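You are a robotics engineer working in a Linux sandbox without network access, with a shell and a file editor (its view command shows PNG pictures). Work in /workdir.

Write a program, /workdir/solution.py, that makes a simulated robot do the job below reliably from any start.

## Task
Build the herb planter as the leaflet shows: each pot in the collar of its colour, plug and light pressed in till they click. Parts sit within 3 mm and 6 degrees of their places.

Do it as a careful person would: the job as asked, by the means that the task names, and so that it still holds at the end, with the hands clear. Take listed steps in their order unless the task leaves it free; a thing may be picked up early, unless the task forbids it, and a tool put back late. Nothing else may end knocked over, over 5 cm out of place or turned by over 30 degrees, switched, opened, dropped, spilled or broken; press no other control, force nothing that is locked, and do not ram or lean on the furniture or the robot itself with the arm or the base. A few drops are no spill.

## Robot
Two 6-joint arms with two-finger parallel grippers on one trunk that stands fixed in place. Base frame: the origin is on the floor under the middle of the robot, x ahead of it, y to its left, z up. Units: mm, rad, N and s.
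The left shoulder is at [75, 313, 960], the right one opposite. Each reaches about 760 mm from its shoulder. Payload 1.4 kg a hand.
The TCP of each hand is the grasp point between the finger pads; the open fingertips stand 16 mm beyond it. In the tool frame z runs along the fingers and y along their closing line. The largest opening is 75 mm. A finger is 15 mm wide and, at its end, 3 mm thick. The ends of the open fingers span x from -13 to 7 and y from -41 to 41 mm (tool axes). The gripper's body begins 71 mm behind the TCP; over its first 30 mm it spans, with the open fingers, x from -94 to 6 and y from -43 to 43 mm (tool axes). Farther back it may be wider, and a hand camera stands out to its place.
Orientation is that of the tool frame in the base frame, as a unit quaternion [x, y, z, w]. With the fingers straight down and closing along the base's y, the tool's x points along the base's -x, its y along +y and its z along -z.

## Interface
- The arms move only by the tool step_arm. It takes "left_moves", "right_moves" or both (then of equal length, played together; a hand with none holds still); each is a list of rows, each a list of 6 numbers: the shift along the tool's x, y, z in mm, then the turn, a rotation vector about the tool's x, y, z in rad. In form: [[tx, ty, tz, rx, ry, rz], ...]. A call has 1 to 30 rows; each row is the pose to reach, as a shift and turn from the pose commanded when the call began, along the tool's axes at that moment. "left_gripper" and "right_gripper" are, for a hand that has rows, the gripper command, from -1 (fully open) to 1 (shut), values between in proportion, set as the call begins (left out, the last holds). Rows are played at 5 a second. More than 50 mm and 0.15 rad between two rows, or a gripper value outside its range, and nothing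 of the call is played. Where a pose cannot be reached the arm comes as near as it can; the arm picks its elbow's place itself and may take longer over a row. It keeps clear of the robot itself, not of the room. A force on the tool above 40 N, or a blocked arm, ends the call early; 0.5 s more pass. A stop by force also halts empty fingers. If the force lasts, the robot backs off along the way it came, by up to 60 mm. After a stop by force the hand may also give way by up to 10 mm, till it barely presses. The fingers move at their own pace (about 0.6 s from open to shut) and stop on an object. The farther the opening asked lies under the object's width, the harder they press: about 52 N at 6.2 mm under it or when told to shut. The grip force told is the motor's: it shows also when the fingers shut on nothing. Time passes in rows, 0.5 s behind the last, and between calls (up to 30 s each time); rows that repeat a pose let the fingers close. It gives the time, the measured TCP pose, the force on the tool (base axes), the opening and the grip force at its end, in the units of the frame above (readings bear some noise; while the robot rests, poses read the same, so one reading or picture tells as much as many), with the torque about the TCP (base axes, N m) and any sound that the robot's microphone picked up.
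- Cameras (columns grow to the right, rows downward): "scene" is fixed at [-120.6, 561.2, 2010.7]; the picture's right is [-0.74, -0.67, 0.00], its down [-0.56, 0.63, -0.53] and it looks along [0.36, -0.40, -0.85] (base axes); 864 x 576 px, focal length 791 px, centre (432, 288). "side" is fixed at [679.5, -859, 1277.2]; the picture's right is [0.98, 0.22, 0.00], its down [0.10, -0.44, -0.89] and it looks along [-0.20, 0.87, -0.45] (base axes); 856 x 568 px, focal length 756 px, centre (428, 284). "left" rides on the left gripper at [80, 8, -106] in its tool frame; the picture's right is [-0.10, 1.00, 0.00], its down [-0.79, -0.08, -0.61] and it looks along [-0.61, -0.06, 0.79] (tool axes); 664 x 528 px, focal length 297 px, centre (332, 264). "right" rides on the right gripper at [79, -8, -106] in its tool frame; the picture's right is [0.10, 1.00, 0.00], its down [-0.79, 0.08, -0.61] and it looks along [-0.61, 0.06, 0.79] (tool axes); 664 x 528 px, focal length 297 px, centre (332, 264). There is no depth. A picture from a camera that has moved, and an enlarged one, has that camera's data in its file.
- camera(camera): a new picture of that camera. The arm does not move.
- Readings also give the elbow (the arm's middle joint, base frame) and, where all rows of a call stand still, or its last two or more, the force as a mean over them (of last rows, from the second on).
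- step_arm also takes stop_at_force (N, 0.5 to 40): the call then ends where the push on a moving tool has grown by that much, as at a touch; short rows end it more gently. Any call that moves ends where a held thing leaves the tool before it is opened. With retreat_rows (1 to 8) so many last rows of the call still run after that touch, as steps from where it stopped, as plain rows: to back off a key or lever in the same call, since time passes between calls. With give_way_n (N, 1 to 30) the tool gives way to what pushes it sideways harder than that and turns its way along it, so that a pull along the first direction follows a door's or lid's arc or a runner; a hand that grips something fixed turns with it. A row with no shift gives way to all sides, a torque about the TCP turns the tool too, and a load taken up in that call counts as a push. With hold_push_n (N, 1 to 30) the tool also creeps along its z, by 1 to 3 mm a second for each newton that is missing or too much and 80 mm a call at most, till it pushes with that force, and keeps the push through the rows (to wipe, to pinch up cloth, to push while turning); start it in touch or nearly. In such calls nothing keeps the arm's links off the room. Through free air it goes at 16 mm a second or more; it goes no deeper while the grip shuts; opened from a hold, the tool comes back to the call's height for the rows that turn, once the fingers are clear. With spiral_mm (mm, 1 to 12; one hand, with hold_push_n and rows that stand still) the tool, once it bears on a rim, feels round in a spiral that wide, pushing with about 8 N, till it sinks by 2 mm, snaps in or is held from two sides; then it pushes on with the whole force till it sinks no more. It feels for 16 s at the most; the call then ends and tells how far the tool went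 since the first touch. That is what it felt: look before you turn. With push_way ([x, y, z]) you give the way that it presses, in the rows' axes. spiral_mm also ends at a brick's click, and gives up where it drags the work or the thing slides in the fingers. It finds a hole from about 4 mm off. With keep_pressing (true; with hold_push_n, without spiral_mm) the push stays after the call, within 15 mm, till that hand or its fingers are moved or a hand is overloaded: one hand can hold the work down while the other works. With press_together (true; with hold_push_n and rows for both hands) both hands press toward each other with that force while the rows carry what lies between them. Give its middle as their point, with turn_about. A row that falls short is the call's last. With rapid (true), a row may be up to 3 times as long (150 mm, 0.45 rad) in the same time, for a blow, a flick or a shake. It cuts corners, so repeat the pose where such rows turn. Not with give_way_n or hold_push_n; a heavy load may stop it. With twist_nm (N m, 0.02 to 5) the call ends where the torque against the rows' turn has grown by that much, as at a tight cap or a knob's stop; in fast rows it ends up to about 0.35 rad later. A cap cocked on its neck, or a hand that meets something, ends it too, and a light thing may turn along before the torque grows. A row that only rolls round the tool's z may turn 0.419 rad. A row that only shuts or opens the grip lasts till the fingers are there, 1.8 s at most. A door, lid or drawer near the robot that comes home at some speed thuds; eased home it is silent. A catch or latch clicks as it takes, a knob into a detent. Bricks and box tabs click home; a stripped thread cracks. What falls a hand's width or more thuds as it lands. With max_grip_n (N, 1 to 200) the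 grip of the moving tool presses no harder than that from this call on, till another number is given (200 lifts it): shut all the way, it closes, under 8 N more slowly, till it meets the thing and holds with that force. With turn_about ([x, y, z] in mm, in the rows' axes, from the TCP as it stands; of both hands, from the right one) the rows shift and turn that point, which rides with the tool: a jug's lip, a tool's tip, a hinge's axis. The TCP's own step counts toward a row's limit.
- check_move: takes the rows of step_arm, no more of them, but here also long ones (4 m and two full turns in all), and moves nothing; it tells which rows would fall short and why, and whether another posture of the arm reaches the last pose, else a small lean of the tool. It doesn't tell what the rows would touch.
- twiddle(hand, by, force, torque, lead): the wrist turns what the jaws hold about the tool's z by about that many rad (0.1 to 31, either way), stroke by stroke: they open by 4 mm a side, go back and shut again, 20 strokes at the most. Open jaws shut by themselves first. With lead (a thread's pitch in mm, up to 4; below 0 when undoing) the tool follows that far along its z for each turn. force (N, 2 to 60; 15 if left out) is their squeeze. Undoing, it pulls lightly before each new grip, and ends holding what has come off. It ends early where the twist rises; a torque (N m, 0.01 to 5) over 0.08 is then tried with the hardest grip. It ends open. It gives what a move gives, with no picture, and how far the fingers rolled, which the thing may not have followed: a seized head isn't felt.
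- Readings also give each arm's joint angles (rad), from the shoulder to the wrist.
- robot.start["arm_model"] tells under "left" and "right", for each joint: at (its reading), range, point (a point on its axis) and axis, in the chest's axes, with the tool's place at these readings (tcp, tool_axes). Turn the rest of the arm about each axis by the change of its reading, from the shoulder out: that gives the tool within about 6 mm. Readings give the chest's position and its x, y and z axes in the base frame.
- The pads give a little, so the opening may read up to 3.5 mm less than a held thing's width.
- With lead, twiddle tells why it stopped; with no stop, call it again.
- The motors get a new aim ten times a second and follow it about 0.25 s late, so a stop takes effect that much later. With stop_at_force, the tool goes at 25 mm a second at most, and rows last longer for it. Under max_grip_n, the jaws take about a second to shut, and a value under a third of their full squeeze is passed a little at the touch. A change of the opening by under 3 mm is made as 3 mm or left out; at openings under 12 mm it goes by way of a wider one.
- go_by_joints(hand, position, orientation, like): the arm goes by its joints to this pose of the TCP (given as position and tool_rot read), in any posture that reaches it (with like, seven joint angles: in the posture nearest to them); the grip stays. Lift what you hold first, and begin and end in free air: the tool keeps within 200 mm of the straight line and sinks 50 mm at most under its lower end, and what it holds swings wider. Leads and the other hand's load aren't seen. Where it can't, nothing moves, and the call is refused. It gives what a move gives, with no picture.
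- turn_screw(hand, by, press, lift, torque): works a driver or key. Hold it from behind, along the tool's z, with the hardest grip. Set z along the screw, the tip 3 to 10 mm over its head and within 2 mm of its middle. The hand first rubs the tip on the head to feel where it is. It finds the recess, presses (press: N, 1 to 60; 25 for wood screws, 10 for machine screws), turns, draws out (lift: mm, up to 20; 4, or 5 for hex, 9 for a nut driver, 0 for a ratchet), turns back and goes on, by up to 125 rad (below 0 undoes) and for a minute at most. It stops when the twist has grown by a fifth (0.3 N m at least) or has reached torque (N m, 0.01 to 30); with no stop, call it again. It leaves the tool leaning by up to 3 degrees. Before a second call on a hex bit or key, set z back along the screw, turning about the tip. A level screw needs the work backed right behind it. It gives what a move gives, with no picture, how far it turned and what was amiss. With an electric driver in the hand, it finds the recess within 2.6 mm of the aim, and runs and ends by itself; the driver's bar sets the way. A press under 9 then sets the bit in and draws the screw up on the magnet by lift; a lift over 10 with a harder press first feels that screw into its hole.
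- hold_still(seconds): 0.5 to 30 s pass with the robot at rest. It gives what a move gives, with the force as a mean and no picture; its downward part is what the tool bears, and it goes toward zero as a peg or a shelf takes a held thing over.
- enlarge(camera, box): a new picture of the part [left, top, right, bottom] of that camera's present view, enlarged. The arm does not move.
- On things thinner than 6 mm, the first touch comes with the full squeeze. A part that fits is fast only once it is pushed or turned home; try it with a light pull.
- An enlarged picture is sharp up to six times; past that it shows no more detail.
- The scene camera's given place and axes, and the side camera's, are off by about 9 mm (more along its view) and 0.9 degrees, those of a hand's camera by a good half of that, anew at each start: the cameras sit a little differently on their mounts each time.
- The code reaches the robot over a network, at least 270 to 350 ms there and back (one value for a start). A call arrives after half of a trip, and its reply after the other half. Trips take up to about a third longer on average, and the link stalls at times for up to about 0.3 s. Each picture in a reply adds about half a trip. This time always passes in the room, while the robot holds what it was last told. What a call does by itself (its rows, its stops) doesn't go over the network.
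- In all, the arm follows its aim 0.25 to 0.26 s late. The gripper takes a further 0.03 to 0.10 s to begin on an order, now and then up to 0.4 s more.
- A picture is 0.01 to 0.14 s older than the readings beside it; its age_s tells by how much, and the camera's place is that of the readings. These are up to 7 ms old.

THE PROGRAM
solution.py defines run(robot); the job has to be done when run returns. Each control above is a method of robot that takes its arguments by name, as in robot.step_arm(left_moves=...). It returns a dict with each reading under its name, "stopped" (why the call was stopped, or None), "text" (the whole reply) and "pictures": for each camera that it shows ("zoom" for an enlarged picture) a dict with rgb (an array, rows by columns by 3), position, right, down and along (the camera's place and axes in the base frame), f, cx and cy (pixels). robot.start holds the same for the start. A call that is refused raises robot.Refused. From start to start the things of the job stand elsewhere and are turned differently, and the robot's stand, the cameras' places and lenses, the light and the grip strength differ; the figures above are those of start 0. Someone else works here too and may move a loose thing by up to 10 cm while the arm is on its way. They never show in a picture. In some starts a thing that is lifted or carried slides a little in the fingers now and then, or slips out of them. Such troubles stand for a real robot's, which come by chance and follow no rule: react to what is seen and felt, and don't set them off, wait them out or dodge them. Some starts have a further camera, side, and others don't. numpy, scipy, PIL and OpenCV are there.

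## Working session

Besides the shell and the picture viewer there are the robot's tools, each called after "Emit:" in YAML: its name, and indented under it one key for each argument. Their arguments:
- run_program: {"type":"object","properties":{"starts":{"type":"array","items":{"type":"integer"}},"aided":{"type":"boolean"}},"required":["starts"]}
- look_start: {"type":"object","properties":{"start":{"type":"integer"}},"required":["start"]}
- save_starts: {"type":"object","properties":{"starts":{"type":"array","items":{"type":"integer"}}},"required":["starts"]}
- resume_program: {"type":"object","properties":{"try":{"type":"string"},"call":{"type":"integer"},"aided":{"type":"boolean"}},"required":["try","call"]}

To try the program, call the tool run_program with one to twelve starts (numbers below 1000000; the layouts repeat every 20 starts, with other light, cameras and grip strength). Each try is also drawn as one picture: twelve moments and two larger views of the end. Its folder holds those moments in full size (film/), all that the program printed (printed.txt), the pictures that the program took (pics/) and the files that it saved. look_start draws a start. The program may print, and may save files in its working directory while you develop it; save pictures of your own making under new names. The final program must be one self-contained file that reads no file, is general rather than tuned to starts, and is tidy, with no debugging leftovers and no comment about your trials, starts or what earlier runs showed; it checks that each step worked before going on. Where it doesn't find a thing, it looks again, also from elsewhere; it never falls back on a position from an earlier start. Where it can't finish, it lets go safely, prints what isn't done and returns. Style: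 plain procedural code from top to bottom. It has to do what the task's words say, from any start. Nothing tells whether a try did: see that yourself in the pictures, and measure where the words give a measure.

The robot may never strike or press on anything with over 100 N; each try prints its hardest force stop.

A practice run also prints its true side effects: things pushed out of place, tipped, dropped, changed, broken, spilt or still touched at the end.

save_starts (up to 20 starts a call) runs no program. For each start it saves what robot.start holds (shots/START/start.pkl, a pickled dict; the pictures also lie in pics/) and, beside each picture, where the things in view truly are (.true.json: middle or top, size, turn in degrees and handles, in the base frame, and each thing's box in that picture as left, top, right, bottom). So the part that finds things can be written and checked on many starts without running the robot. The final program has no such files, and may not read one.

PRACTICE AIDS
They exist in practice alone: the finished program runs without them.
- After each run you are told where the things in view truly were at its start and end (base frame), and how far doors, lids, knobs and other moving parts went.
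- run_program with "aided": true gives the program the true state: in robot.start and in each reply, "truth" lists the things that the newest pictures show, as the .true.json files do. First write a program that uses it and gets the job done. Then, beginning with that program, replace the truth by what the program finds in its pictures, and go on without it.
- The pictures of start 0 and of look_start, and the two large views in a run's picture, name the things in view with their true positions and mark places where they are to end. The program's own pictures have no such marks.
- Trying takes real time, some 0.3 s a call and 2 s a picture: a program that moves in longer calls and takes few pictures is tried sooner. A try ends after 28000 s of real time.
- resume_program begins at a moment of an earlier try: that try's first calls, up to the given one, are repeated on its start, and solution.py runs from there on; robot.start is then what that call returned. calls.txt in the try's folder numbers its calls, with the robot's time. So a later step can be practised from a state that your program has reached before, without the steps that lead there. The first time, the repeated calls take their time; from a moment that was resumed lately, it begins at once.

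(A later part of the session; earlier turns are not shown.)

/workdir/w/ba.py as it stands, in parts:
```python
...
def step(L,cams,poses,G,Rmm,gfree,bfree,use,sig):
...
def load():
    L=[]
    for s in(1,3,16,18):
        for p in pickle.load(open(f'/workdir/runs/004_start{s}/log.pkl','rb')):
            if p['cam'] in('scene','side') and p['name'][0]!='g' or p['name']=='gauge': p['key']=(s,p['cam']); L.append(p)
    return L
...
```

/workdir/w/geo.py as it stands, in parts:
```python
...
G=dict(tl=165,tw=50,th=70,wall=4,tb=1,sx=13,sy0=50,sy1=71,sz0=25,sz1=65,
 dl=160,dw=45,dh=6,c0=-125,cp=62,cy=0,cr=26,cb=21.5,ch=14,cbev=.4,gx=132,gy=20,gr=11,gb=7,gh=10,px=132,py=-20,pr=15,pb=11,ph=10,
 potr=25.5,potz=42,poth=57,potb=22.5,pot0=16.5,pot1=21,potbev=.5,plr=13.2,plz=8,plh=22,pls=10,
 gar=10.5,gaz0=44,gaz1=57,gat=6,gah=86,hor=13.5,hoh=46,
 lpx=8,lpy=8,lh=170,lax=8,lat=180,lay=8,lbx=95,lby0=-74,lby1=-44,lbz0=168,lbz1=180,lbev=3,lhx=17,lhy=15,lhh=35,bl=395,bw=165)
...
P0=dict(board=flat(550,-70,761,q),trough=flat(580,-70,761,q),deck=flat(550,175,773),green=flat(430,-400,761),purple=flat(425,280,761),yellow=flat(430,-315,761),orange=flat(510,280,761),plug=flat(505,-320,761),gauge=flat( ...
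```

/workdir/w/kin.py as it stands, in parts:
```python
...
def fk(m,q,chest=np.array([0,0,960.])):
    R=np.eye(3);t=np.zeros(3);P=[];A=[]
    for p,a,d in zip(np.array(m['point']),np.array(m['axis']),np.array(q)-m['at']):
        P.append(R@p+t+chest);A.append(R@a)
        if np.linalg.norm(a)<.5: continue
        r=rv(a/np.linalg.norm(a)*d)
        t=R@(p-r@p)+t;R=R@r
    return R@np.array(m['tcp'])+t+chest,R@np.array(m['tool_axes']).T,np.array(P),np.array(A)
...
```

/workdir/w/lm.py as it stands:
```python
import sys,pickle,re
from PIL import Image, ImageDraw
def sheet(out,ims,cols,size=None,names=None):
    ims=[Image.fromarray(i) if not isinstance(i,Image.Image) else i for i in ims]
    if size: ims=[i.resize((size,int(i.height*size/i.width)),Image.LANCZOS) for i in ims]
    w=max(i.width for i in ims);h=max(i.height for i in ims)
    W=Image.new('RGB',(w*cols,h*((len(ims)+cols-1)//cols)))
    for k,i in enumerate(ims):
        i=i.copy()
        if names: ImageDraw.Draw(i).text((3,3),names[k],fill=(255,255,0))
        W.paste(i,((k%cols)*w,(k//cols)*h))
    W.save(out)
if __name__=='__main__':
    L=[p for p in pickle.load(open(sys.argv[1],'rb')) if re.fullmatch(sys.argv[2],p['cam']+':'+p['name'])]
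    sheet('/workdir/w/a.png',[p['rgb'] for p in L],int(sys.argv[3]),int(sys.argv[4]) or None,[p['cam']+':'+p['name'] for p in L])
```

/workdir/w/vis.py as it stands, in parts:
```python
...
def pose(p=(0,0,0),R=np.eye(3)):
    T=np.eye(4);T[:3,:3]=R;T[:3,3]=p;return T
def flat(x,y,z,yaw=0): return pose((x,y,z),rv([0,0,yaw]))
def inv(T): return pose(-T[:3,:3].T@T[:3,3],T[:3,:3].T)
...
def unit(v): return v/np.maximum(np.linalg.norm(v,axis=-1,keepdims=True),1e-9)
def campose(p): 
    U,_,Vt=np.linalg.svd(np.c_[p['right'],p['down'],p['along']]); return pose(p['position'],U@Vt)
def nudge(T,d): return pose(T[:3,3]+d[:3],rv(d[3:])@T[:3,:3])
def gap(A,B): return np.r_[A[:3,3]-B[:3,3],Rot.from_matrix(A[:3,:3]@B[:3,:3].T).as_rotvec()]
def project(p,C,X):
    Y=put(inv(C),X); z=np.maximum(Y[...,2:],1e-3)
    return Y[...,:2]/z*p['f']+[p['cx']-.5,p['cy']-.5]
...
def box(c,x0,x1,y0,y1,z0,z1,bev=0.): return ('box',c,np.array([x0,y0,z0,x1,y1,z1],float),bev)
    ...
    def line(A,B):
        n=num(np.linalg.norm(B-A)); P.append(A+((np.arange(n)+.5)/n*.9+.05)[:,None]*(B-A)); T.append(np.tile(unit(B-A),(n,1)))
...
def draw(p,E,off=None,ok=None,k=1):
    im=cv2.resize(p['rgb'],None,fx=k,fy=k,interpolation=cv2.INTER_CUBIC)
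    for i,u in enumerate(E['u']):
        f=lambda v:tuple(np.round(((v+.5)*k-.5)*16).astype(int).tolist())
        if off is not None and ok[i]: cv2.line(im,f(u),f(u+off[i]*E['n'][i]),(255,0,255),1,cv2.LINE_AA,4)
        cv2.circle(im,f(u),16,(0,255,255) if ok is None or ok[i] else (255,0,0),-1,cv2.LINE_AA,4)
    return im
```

View /workdir/w/a.png

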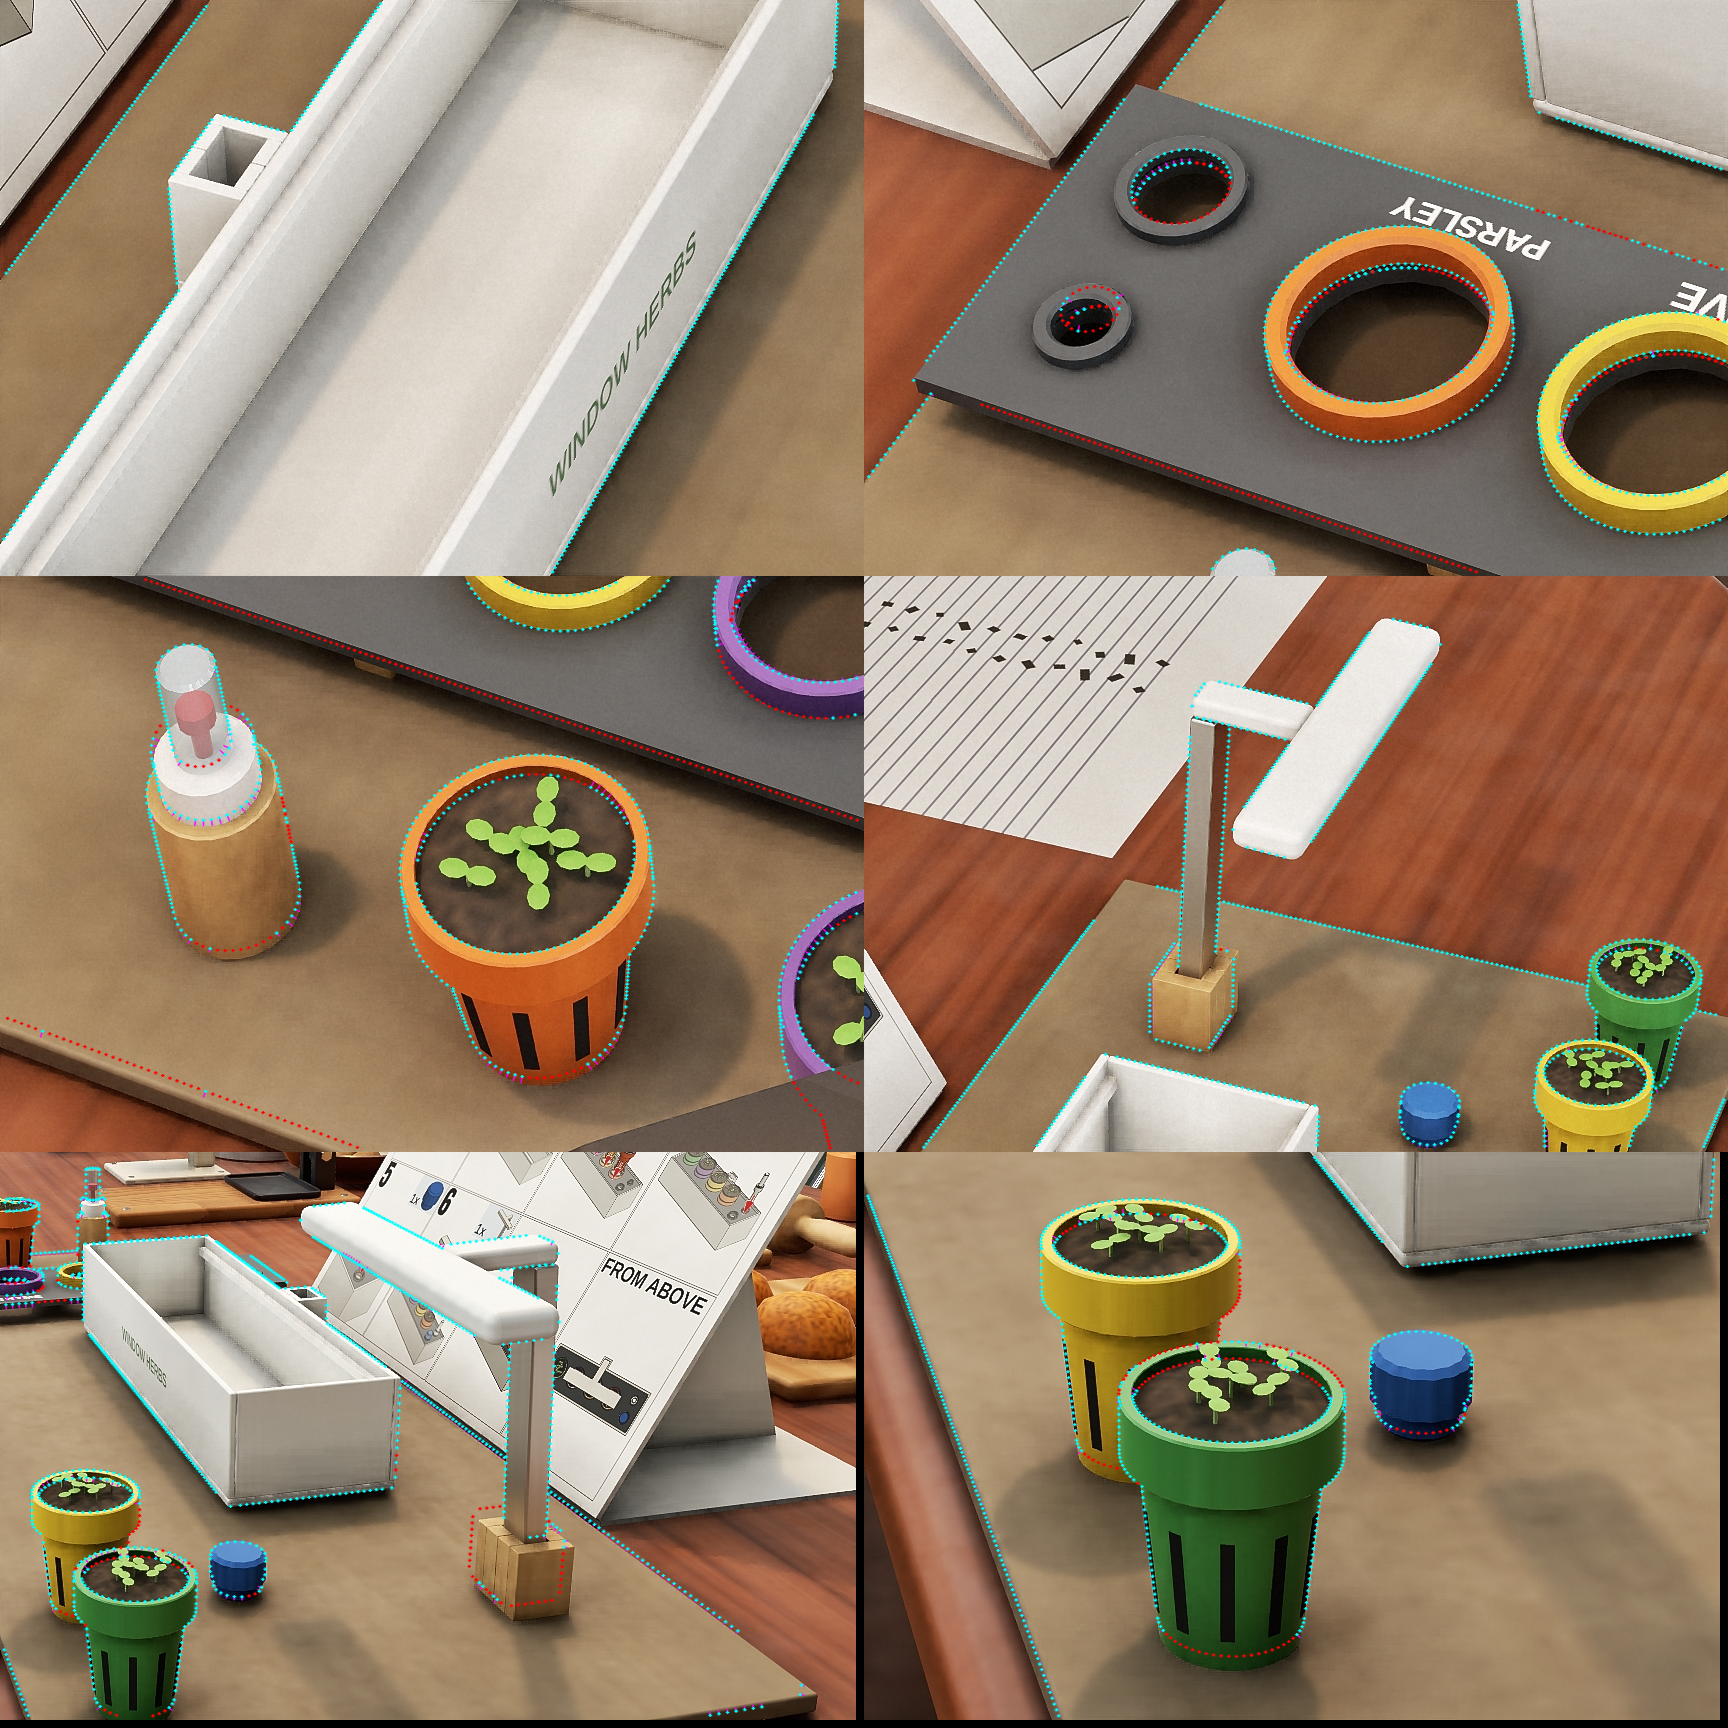

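```bash
cd /workdir/w; cat > ba3.py <<'EOF'
from ba import *
L=load(); cams,poses,G=pickle.load(open('ba1.pkl','rb'))
L=[p for p in L if p['key'] not in((16,'side'),) and not(p['key']==(3,'side') and p['name'][0]=='t')]
for k in cams: cams[k][2,3]+=3.75
for g in 'th sz1 dh ch gh ph potz poth plz plh gaz0 gaz1 gah hoh lh lat lbz0 lbz1 lhh'.split(): G[g]+=3.75
G.update(th=70,ch=14,poth=60,bl=395,bw=165,dh=5,gx=133,gy=20,gh=8,ph=8,gb=7,plz=8,pls=10,lhh=35,lhx=16,lhy=14)
poses['block']=flat(630,-360,761,q); poses['board']=P0['board']
use=list(P0)
gf=[g for g in G if g not in('dl','dw','wall','sz0','cbev','potbev','tb','th','ch','poth','gr','pr')]
e=1e-4
bf=dict(trough=[3,3,e,e,e,.01],light=[3,3,e,.03,.03,.01],block=[3,3,e,e,e,e])
for R in(3,3,2,2,1.5,1.2,1):
    print(R,step(L,cams,poses,G,R,gf,bf,use,max(.2,R/6)))
print({k:round(float(v),2) for k,v in G.items()})
for b in bf: print(b,poses[b][:3,3],gap(poses[b],P0[b])*[1,1,1,57,57,57])
pickle.dump((cams,poses,G),open('ba2.pkl','wb'))
EOF
time python3 ba3.py
cat > rect.py <<'EOF'
from ba import *
def rect(p,C,O,ax,ay,w,h,k=10):
    a,b=np.meshgrid((np.arange(w*k)+.5)/k-w/2,(np.arange(h*k)+.5)/k-h/2)
    X=np.array(O,float)+a[...,None]*np.array(ax)-b[...,None]*np.array(ay)
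    u=project(p,C,X).astype(np.float32); im=cv2.remap(p['rgb'],u[...,0],u[...,1],cv2.INTER_CUBIC)
    for i in range(-w//2,w//2+1):
        x=int((i+w/2)*k); cv2.line(im,(x,h*k//2-(8 if i%5==0 else 3)),(x,h*k//2+(8 if i%5==0 else 3)),(255,0,0),1)
    for i in range(-h//2,h//2+1):
        x=int((i+h/2)*k); cv2.line(im,(w*k//2-(8 if i%5==0 else 3),x),(w*k//2+(8 if i%5==0 else 3),x),(255,0,0),1)
    return im
if __name__=='__main__':
    L=load(); cams,poses,G=pickle.load(open('ba2.pkl','rb'))
    g=lambda s,c,n:([p for p in L if p['key']==(s,c) and p['name']==n][0],cams[s,c])
    X,Y,Z=np.eye(3); I=[]
    for s in(1,16,3):
        I+=[rect(*g(s,'scene','tm'),[640,-70,831],X,Y,44,44),rect(*g(s,'scene','d3'),[683,195,781],X,Y,44,44),rect(*g(s,'scene','d3'),[683,155,781],X,Y,44,44)]
    I+=[rect(*g(1,'side','tl'),[620,91,820],X,Z,44,44),rect(*g(3,'scene','tl'),[620,91,820],X,Z,44,44),rect(*g(1,'scene','tr'),[620,-231,820],X,Z,44,44)]
    sheet('a.png',I,3)
EOF
python3 rect.py
```

```text
3 (46698, np.float64(0.15100492721977204), np.float64(0.7273330763630134))
3 (46380, np.float64(0.1464215829641724), np.float64(0.7347132384648556))
2 (44104, np.float64(0.1162973193783691), np.float64(0.7881824777797932))
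2 (43951, np.float64(0.11455868306391213), np.float64(0.7895383495256081))
1.5 (42495, np.float64(0.09994614938505827), np.float64(0.8245440640075303))
1.2 (41998, np.float64(0.09405357605507207), np.float64(0.8388970903376352))
1 (41632, np.float64(0.09226104040164128), np.float64(0.8491785165257494))
{'tl': 165.0, 'tw': 50.04, 'th': 70.0, 'wall': 4.0, 'tb': 1.0, 'sx': 14.44, 'sy0': 50.0, 'sy1': 70.86, 'sz0': 25.0, 'sz1': 70.08, 'dl': 160.0, 'dw': 45.0, 'dh': 4.9, 'c0': -124.97, 'cp': 65.01, 'cy': -0.07, 'cr': 25.86, 'cb': 22.01, 'ch': 14.0, 'cbev': 0.4, 'gx': 133.04, 'gy': 20.93, 'gr': 10.99, 'gb': 6.36, 'gh': 8.36, 'px': 133.04, 'py': -20.08, 'pr': 14.97, 'pb': 10.6, 'ph': 8.31, 'potr': 25.43, 'potz': 45.07, 'poth': 60.0, 'potb': 22.32, 'pot0': 16.46, 'pot1': 21.3, 'potbev': 0.5, 'plr': 13.31, 'plz': 7.47, 'plh': 20.85, 'pls': 9.13, 'gar': 10.56, 'gaz0': 44.97, 'gaz1': 57.89, 'gat': 6.0, 'gah': 85.46, 'hor': 13.61, 'hoh': 45.87, 'lpx': 9.52, 'lpy': 5.86, 'lh': 170.53, 'lax': 9.75, 'lat': 180.02, 'lay': 5.84, 'lbx': 95.15, 'lby0': -76.2, 'lby1': -44.96, 'lbz0': 168.37, 'lbz1': 182.17, 'lbev': 5.03, 'lhx': 16.11, 'lhy': 14.56, 'lhh': 35.15, 'bl': 394.31, 'bw': 164.47}
trough [580.04 -70.06 761.  ] [ 0.04 -0.06  0.    0.01 -0.02  0.01]
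light [ 635.78 -360.17  761.  ] [ 3.78 -0.17 -0.   -0.04 -2.15  0.  ]
block [ 635.01 -357.86  761.  ] [ 3.01  2.14  0.    0.   -0.   -0.  ]
real	1m6.289s
user	1m5.674s
sys	0m0.756s
```

View /workdir/w/a.png

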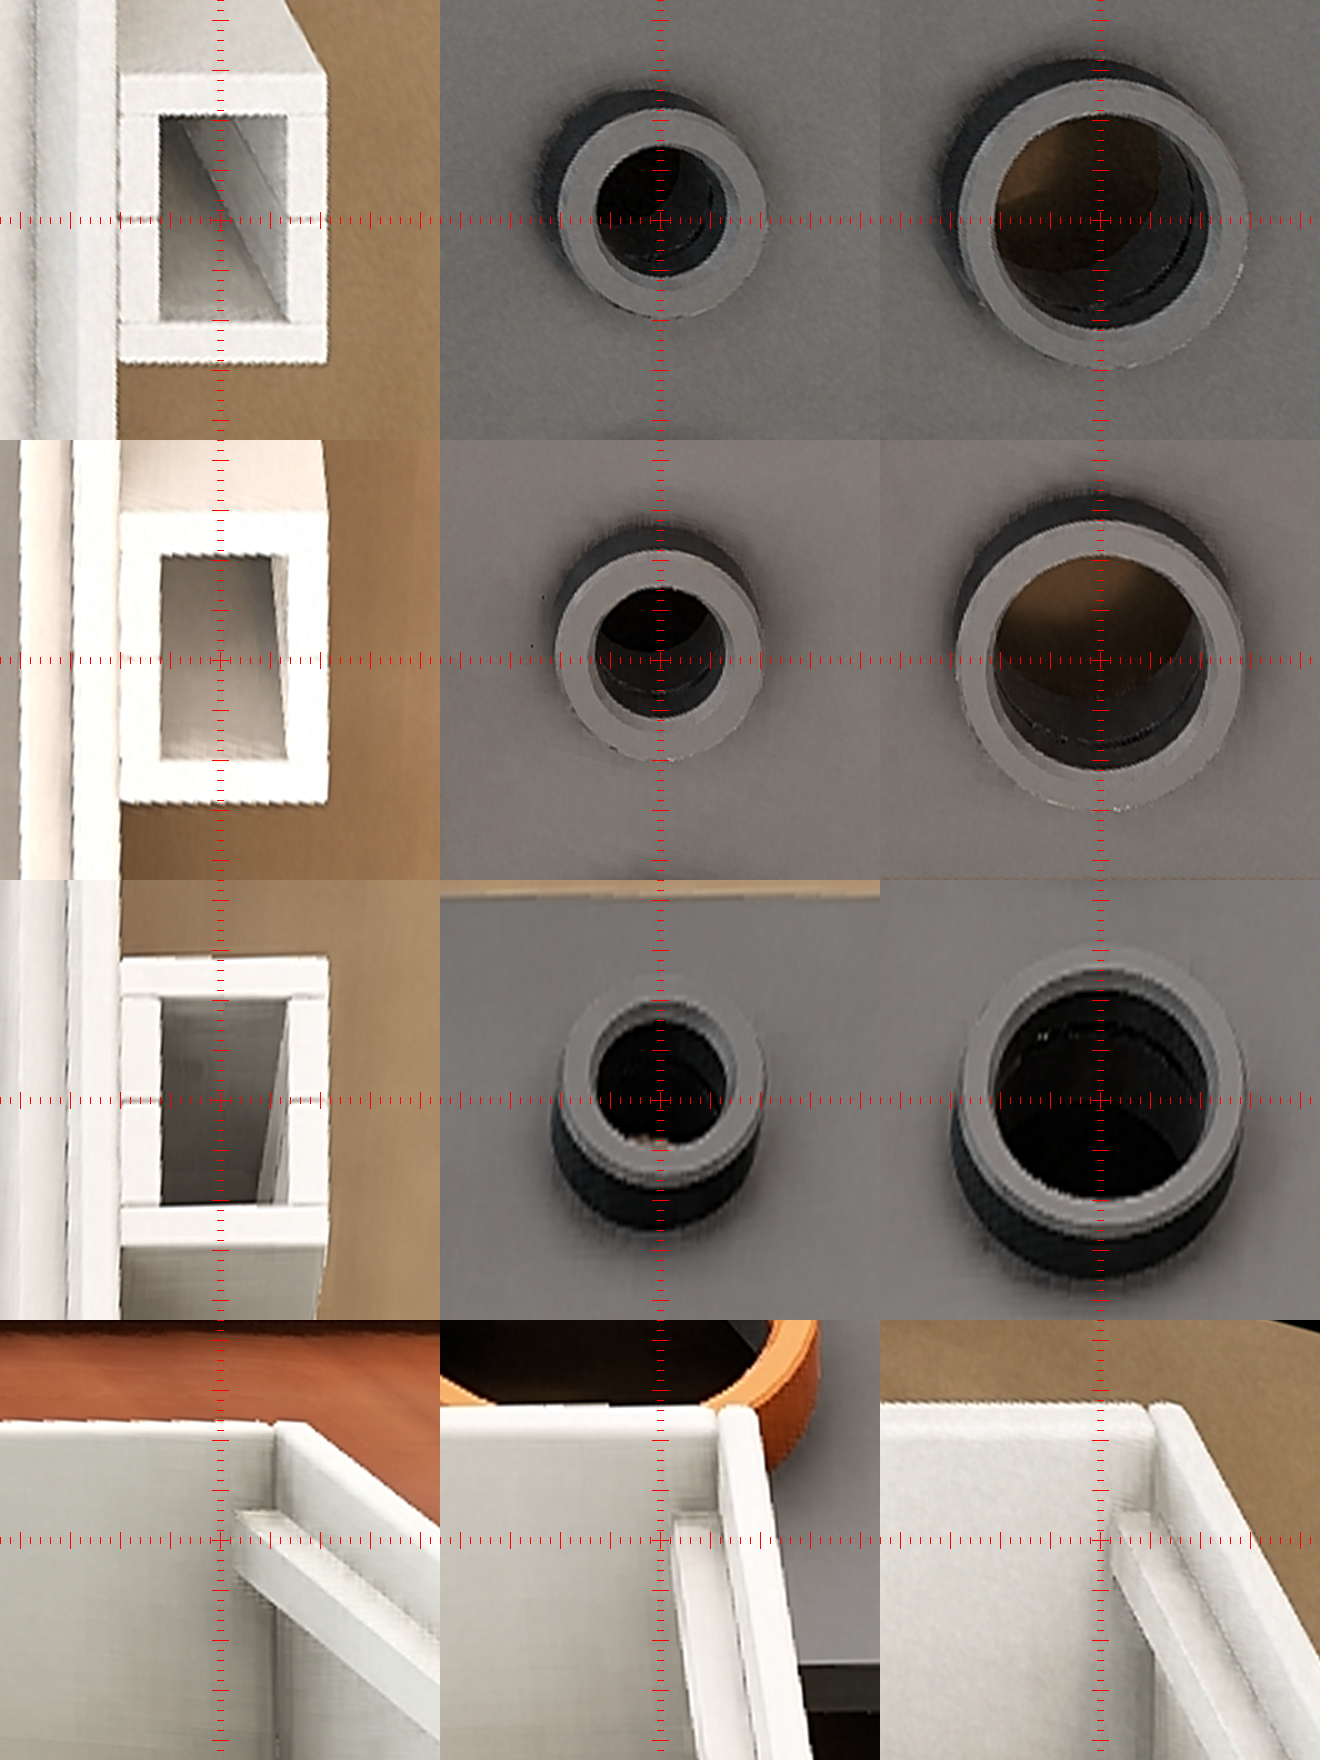

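```bash
cd /workdir/w; cat > fing.py <<'EOF'
from rect import *
I=[];X,Y,Z=np.eye(3)
for h in('left','right'):
  for sg in(1,-1):
    A=[]
    for s in range(20):
        d=pickle.load(open(f'../shots/{s}/start.pkl','rb')); p=d['pictures'][h]
        T=pose(d[h+'_position'],Rot.from_quat(d[h+'_tool_rot']).as_matrix()); C=inv(T)@campose(p)
        A.append(rect(p,C,[-20,sg*37.5,-25],X,-Z,80,100,5))
        if s<2 and sg>0: print(h,C[:3].round(4).tolist())
    I.append(np.median(A,0).astype(np.uint8))
sheet('a.png',[cv2.convertScaleAbs(i,alpha=1.8) for i in I],4)
EOF
python3 fing.py
```

```text
left [[-0.0977, -0.787, -0.6092, 80.265], [0.9952, -0.0779, -0.0591, 7.3475], [-0.0009, -0.612, 0.7908, -107.4518]]
left [[-0.0971, -0.7872, -0.609, 78.9901], [0.9953, -0.0759, -0.0605, 7.5763], [0.0014, -0.612, 0.7908, -107.1926]]
right [[0.0951, -0.7881, -0.6081, 78.6665], [0.9955, 0.075, 0.0585, -6.5612], [-0.0005, -0.6109, 0.7917, -106.3219]]
right [[0.0986, -0.7872, -0.6087, 80.4581], [0.9951, 0.079, 0.059, -8.2267], [0.0016, -0.6116, 0.7912, -106.5457]]
```

View /workdir/w/a.png

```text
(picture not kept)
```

```bash
cd /workdir/w; ls; cat > hand.py <<'EOF'
from ba import *
cams,poses,G=pickle.load(open('ba2.pkl','rb'))
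G.update(tw=50,sx=14.4,sy1=70.8,sz1=70,dh=5,c0=-125,cp=65,cy=0,cr=25.9,cb=22,gx=133,gy=20,gr=10.5,gb=6.5,gh=9,px=133,py=-20,pr=14.5,pb=10.5,ph=9,bl=395,bw=165)
poses['trough']=P0['trough']
pickle.dump((cams,poses,G),open('ba2.pkl','wb'))
import geo,ba
base=geo.shapes
def hand_shape(w):
    S=[box('robot',-96,8,-75,75,-200,-62)]
    for sg in(1,-1):
        for z0,z1,x0,x1,t in((0,19,-18,9,9),(-20,0,-33,11,16),(-42,-20,-50,13,26),(-71,-42,-70,15,42)):
            y=sorted([sg*(w/2-3),sg*(w/2+t)]); S.append(box('robot',x0,x1,y[0],y[1],z0,z1))
    return S
ba.shapes=lambda G:{**base(G),'hand':hand_shape(75)}
out=[];I=[]
for s in(1,3,16,18):
    for p in pickle.load(open(f'/workdir/runs/004_start{s}/log.pkl','rb')):
        if p['name'][0]!='h' or p['name']=='h8': continue
        h=p['cam']; p['key']=0; C0=campose(p); T=pose(p['r'][h+'_position'],Rot.from_quat(p['r'][h+'_tool_rot']).as_matrix()); M=inv(C0)@T
        best=None
        for pit in(0,.03,.06,-.03):
            c={0:nudge(C0,np.r_[0,0,0,C0[:3,0]*pit])}
            for R in(20,14,10,7,4,2.5,1.5):
                poses['hand']=c[0]@M
                o=step([p],c,poses,G,R,[],{},['trough','deck','green','purple','yellow','orange','plug','board','light'],max(.3,R/5))
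            if best is None or o[0]*o[2]>best[0][0]*best[0][2]: best=(o,c[0],p['E'])
        o,C,E=best
        d=gap(C@M,T); dt=np.r_[T[:3,:3].T@d[:3],T[:3,:3].T@d[3:]*57.3]
        if s in(1,3): print(s,p['name'],h,o[0],round(o[2],2),'base',(d*[1,1,1,57.3,57.3,57.3]).round(1),'tool',dt.round(1))
        out.append((s,h,p['name'],p['r'],C0,C,o))
        if s==1 and p['name'] in('h0','h2','h5','h6','h11','h12'): I.append(draw(p,*E))
pickle.dump(out,open('handfit.pkl','wb'))
sheet('a.png',I,3,600)
EOF
time python3 hand.py
```

```text
__pycache__
a.png
b.png
ba.py
ba0.pkl
ba1.pkl
ba2.pkl
ba2.py
ba3.py
c.png
d.png
dev.py
fing.py
geo.py
kin.py
lm.py
mont.py
rect.py
scenes0.png
scenes12.png
scenes16.png
scenes4.png
scenes8.png
t1.py
vis.py
1 h0 right 352 0.55 base [-2.1  1.3  3.   0.6 -1.1  0.1] tool [ 1.5  1.3 -3.3 -0.6 -1.1 -0. ]
1 h1 right 356 0.49 base [-3.   3.5  3.1  0.4 -0.8 -0.1] tool [ 1.1  4.4 -3.3 -0.1 -0.9  0.1]
1 h2 right 233 0.76 base [-2.2  1.1  2.6  0.5 -0.7  0.3] tool [ 0.2  1.7 -3.1 -0.4 -0.8 -0.1]
1 h3 right 278 0.67 base [-5.8  2.   1.8  0.4 -1.5  0.2] tool [ 2.3  5.3 -2.8  0.6 -1.4 -0.4]
1 h4 right 118 0.77 base [-3.5  2.4  2.8  0.4 -0.7  0.3] tool [ 0.5  2.5 -4.4 -0.5 -0.7  0.1]
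1 h5 right 355 0.66 base [-3.6 -1.9  2.5  0.2 -0.7 -0. ] tool [ 1.2  1.4 -4.4  0.3 -0.6 -0.2]
1 h6 right 258 0.75 base [ 0.7  4.5  1.7  0.3 -0.7  0.3] tool [-0.7  4.5 -1.7 -0.3 -0.7 -0.3]
1 h7 right 263 0.51 base [-3.1  2.8  3.4  0.4 -1.   0.3] tool [ 1.   2.7 -4.5 -0.5 -1.  -0.1]
1 h9 left 428 0.52 base [-0.9  0.4  1.4 -0.3 -3.9 -1.9] tool [ 0.7  0.3 -1.5  0.6 -3.9  1.9]
1 h10 left 518 0.59 base [-0.  -3.4  0.5 -0.9 -3.8 -1.6] tool [-1.7 -3.  -0.3 -0.8 -3.8  1.8]
1 h11 left 212 0.7 base [-1.5 -1.5  5.3 -0.4 -4.  -1.7] tool [-2.6 -2.1 -4.6 -0.5 -3.6  2.4]
1 h12 left 416 0.7 base [-1.  -1.8  3.7 -0.  -3.6 -2. ] tool [-0.4 -1.8 -3.8  0.7 -3.6  1.9]
1 h13 left 421 0.82 base [-5.7 -1.   3.8 -0.4 -2.2 -1.3] tool [ 0.9  3.7 -5.8  2.3 -1.1 -0.2]
1 h14 left 191 0.87 base [-3.  -1.7  7.8 -0.3 -4.  -1.1] tool [-5.1 -3.2 -6.  -0.6 -3.3  2.5]
1 h15 left 525 0.63 base [ 1.2 -6.5  2.4 -1.  -4.6 -1.8] tool [-7.   0.1 -0.1 -3.6 -1.7  3.2]
1 h16 left 393 0.67 base [-0.5  0.6  4.9  0.5 -3.8 -2.1] tool [-1.1  0.6 -4.8  0.2 -3.8  2.2]
3 h0 right 344 0.53 base [-5.5  3.2 -5.7 -0.8 -1.6  2. ] tool [ 6.4  3.2  4.6  0.4 -1.6 -2.2]
3 h1 right 315 0.55 base [-5.5  5.2 -5.7 -0.6 -1.7  1.9] tool [ 4.4  6.8  5.1  0.8 -1.4 -2. ]
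3 h2 right 229 0.8 base [-2.6  4.3 -6.  -1.  -1.8  1.6] tool [ 3.9  4.9  4.7  0.5 -1.3 -2.2]
3 h3 right 253 0.72 base [-7.4  4.2 -7.3 -0.7 -2.5  1.9] tool [ 5.2  8.1  5.8  1.4 -1.5 -2.5]
3 h4 right 110 0.94 base [-1.5  4.4 -4.6 -1.5 -1.4  1.3] tool [ 4.3  4.4  2.3  0.2 -1.3 -2. ]
3 h5 right 357 0.66 base [-3.   3.3 -5.6 -0.9 -2.2  1. ] tool [ 3.3  4.5  4.5  1.1 -0.8 -2.3]
3 h6 right 257 0.79 base [-3.8  5.9 -6.8 -0.7 -1.1  2.4] tool [ 3.6  5.9  6.8  0.8 -1.1 -2.4]
3 h7 right 273 0.53 base [-3.1  4.  -4.7 -1.6 -1.3  1.7] tool [ 5.   4.   2.5  0.5 -1.3 -2.3]
3 h9 left 452 0.52 base [ 1.1  2.6 -0.2  0.7  0.5  0.4] tool [-1.   2.6  0.3 -0.8  0.5 -0.2]
3 h10 left 511 0.67 base [ 2.9  3.2 -1.6  1.1  0.2  0.6] tool [-0.7  4.1  1.8 -1.   0.8 -0.4]
3 h11 left 234 0.63 base [ 0.4  3.5 -1.5  1.4  0.5  0.9] tool [ 2.   3.3  0.4 -1.3  1.1 -0.2]
3 h12 left 405 0.71 base [ 1.3  1.5 -1.9  0.7  0.7  0.2] tool [-0.6  1.5  2.2 -0.7  0.8  0. ]
3 h13 left 431 0.81 base [-0.3  4.8 -0.5  0.5  0.7  0.5] tool [-2.4  3.2  2.6 -1.   0.   0.2]
3 h14 left 193 0.83 base [ 4.5  5.4 -5.6  1.3  0.6  0.5] tool [ 4.3  7.   3.6 -0.7  1.3  0.1]
3 h15 left 550 0.6 base [ 1.3 -1.5 -1.6  0.7  0.2  0.3] tool [-1.1  1.   2.  -0.   0.7 -0.4]
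3 h16 left 393 0.68 base [ 0.9  0.  -0.4  0.3  0.8  0.1] tool [-0.7  0.1  0.7 -0.3  0.8 -0. ]
real	2m5.732s
user	2m4.697s
sys	0m0.492s
```

View /workdir/w/a.png

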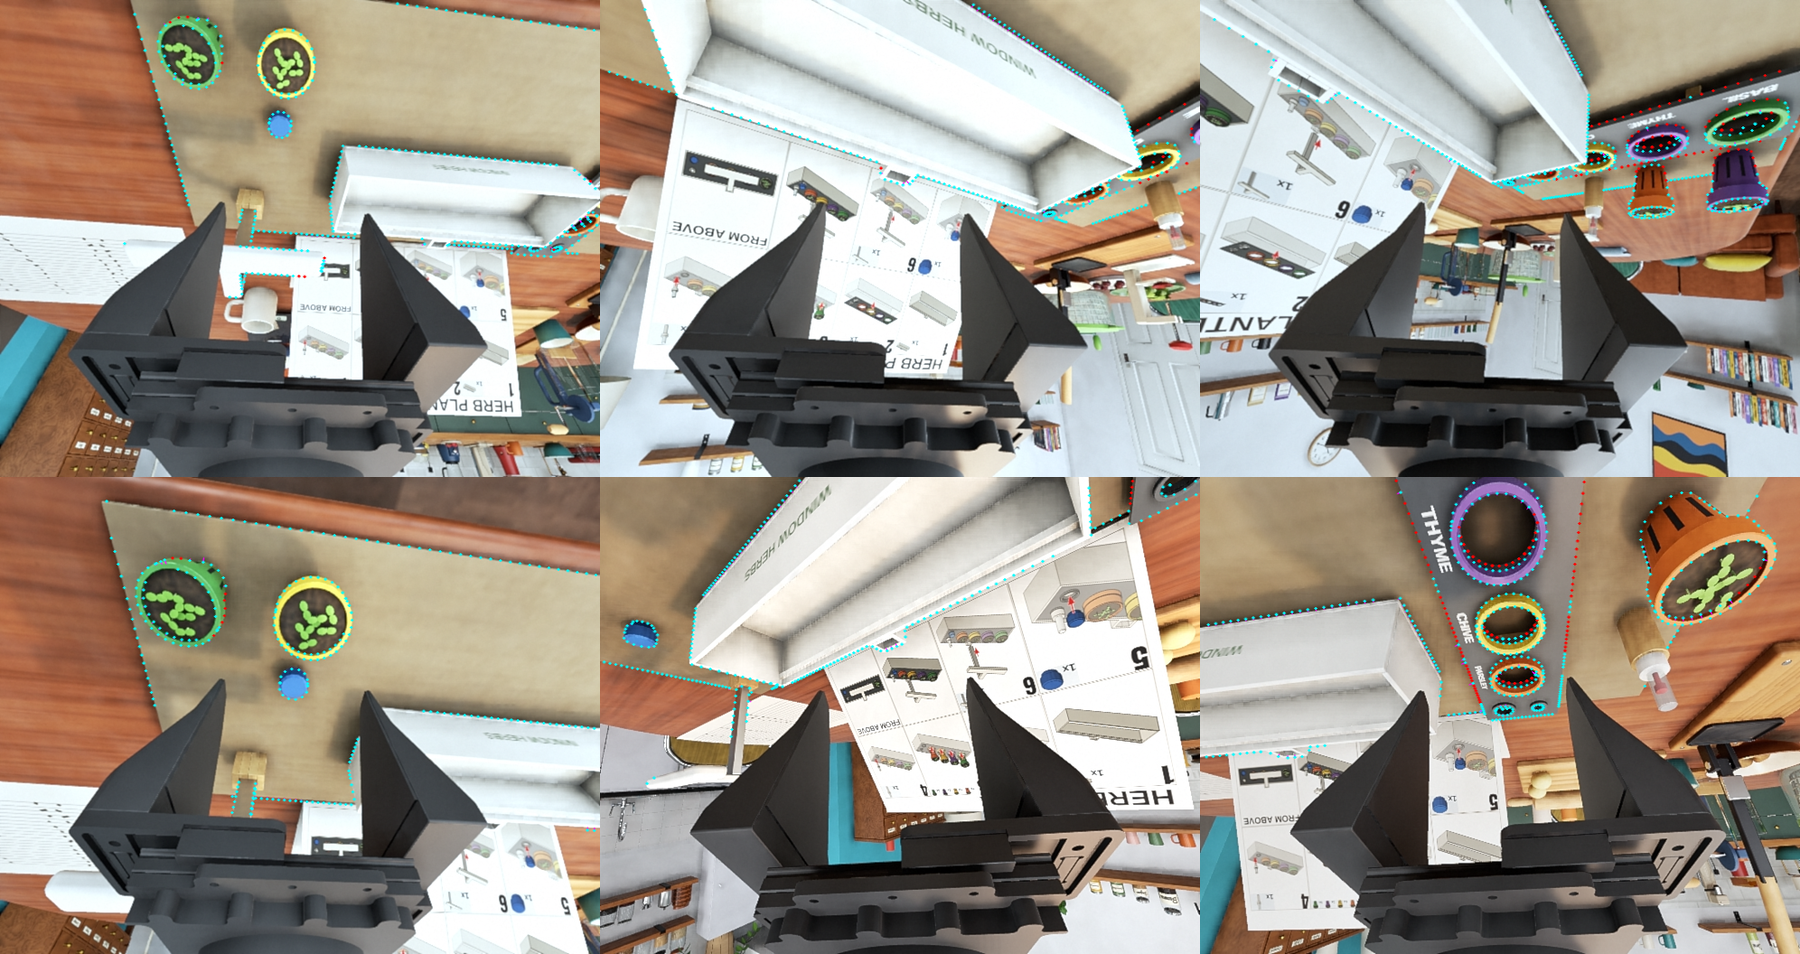

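```bash
cd /workdir/w; cat > errm.py <<'EOF'
from ba import *
import kin
from scipy.optimize import least_squares
out=pickle.load(open('handfit.pkl','rb'))
for s in(1,3,16,18):
    d=pickle.load(open(f'../shots/{s}/start.pkl','rb'))
    for h in('left','right'):
        D=[o for o in out if o[0]==s and o[1]==h]; m=d['arm_model'][h]
        def res(x,raw=False):
            r=[]
            for o in D:
                q=np.array(o[3][h+'_joint angles']); T=pose(o[3][h+'_position'],Rot.from_quat(o[3][h+'_tool_rot']).as_matrix())
                p0,R0,_,_=kin.fk(m,q); p1,R1,_,_=kin.fk(m,q+np.insert(x[:6],2,0))
                Tt=pose(p1,R1)@inv(pose(p0,R0))@T
                M=inv(T)@o[4]
                Tm=o[5]@inv(nudge(M,x[6:]))
                r.append(gap(Tm,Tt)*[1,1,1,57.3,57.3,57.3])
            r=np.array(r)
            return r if raw else np.r_[(r*[1,1,1,4,4,4]).ravel(),x[:6]/.04,x[6:9]/3,x[9:]/.006]
        x=least_squares(res,np.zeros(12)).x; r=res(x,True)
        print(s,h,'joints',np.degrees(x[:6]).round(1),'mount',x[6:9].round(1),np.degrees(x[9:]).round(1),'rms',r.std(0).round(2))
        o=D[2]; p0,R0,_,_=kin.fk(m,o[3][h+'_joint angles']); print('     fk-read',(p0-o[3][h+'_position']).round(1))
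EOF
python3 errm.py
```

```text
1 left joints [ 0.5 -3.   5.  -5.1 -0.  -1.6] mount [ 1.5  0.9 -1.1] [-0.5 -0.5  0. ] rms [1.2  1.76 2.26 0.39 0.15 0.19]
     fk-read [ 0.1 -0.1 -0.5]
1 right joints [-0.3 -0.5  0.9 -1.1 -0.5 -0.2] mount [ 2.   4.2 -3.4] [ 0.1 -0.1 -0.1] rms [1.11 1.15 0.92 0.22 0.24 0.14]
     fk-read [ 0.2 -0.  -0.3]
3 left joints [-0.2  0.7 -0.7  0.8  0.3  0. ] mount [-2.1  0.3 -0.7] [-0.4  0.1 -0. ] rms [0.99 1.82 1.03 0.28 0.15 0.2 ]
     fk-read [0.2 0.5 0.7]
3 right joints [ 0.2 -0.8  1.3 -1.4  0.4 -1.8] mount [6.  6.4 4.9] [ 0.3 -0.4 -0.2] rms [1.31 1.28 1.39 0.18 0.26 0.14]
     fk-read [ 0.2 -0.4  0. ]
16 left joints [-0.1 -0.9  1.8 -1.7 -0.   2.8] mount [ 2.2 -1.3 -4. ] [ 0.4  0.  -0. ] rms [0.7  1.3  1.61 0.32 0.15 0.18]
     fk-read [-0.2  0.2  0.3]
16 right joints [-0.  -1.6  1.1 -1.6  0.9 -0.2] mount [5.9 6.3 1.3] [ 0.7 -0.5 -0.2] rms [2.16 1.67 2.03 0.2  0.77 0.45]
     fk-read [-0.3  0.3 -0.5]
18 left joints [-0.4  0.9 -0.8  0.8 -0.5 -1.7] mount [ 0.8 -8.7  3.2] [ 0.3 -0.5  0.3] rms [1.09 3.25 0.85 0.17 0.18 0.17]
     fk-read [ 0.   0.5 -0.1]
18 right joints [-1.2 -1.1  1.3 -1.4 -2.5  0.5] mount [10.7  5.1 -8.2] [ 0.4 -0.2 -0.2] rms [2.58 2.02 2.23 0.34 0.61 0.52]
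     fk-read [0.1 0.3 0.3]
```

```bash
cd /workdir/w; cat > fing2.py <<'EOF'
from rect import *
cams,poses,G=pickle.load(open('ba2.pkl','rb')); out=pickle.load(open('handfit.pkl','rb'))
X,Y,Z=np.eye(3); I=[];N=[]
for s in(1,3,16,18):
    for p in pickle.load(open(f'/workdir/runs/004_start{s}/log.pkl','rb')):
        if p['name'][0]!='g' or p['name']=='gauge' or (s,p['cam'])==(16,'side'): continue
        o=[o for o in out if o[0]==s and o[2]=='h'+p['name'][1:]][0]; h=o[1]
        T=pose(o[3][h+'_position'],Rot.from_quat(o[3][h+'_tool_rot']).as_matrix()); Tt=o[5]@inv(o[4])@T
        C=inv(Tt)@cams[s,p['cam']]; v=unit(C[:3,3])
        print(s,p['cam'],p['name'],v.round(2),int(np.linalg.norm(C[:3,3])),end=' | ')
        if abs(v[1])>.85 and np.linalg.norm(C[:3,3])>250:
            I.append(cv2.convertScaleAbs(rect(p,C,[0,np.sign(v[1])*37.5,-60],X,-Z,220,180,3),alpha=1.5)); N.append(f"{s} {p['cam']} {p['name']} {v.round(2)}")
sheet('a.png',I[:6],3,None,N)
EOF
python3 fing2.py
```

```text
1 scene g0 [ 0.09  0.86 -0.51] 1191 | 1 side g0 [ 0.22 -0.95 -0.21] 644 | 1 scene g2 [-0.28  0.8  -0.53] 1104 | 1 side g2 [ 0.43 -0.76 -0.49] 879 | 1 scene g9 [ 0.11  0.6  -0.79] 823 | 1 side g9 [ 0.08 -0.99 -0.11] 1133 | 1 scene g11 [ 0.11  0.43 -0.9 ] 1031 | 1 side g11 [-0.34 -0.94  0.01] 969 | 3 scene g0 [-0.23 -0.73 -0.65] 710 | 3 side g0 [ 0.24  0.96 -0.16] 1083 | 3 scene g2 [-0.04 -0.73 -0.69] 909 | 3 side g2 [-0.01  0.97 -0.24] 956 | 3 scene g9 [-0.15 -0.9  -0.42] 1125 | 3 side g9 [ 0.5   0.82 -0.27] 637 | 3 scene g11 [-0.64 -0.72 -0.28] 983 | 3 side g11 [ 0.61  0.47 -0.64] 873 | 16 scene g0 [-0.21  0.89 -0.41] 1219 | 16 scene g2 [-0.56  0.76 -0.32] 1073 | 16 scene g9 [-0.32  0.7  -0.63] 813 | 16 scene g11 [-0.07  0.69 -0.72] 995 | 18 scene g0 [ 0.07 -0.62 -0.78] 693 | 18 side g0 [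 0.21  0.97 -0.11] 1434 | 18 scene g2 [ 0.1  -0.54 -0.84] 914 | 18 side g2 [-0.1   0.99 -0.12] 1285 | 18 scene g9 [ 0.05 -0.88 -0.48] 1096 | 18 side g9 [ 0.31  0.91 -0.28] 969 | 18 scene g11 [-0.48 -0.78 -0.41] 1001 | 18 side g11 [ 0.52  0.59 -0.61] 1195 | 
```

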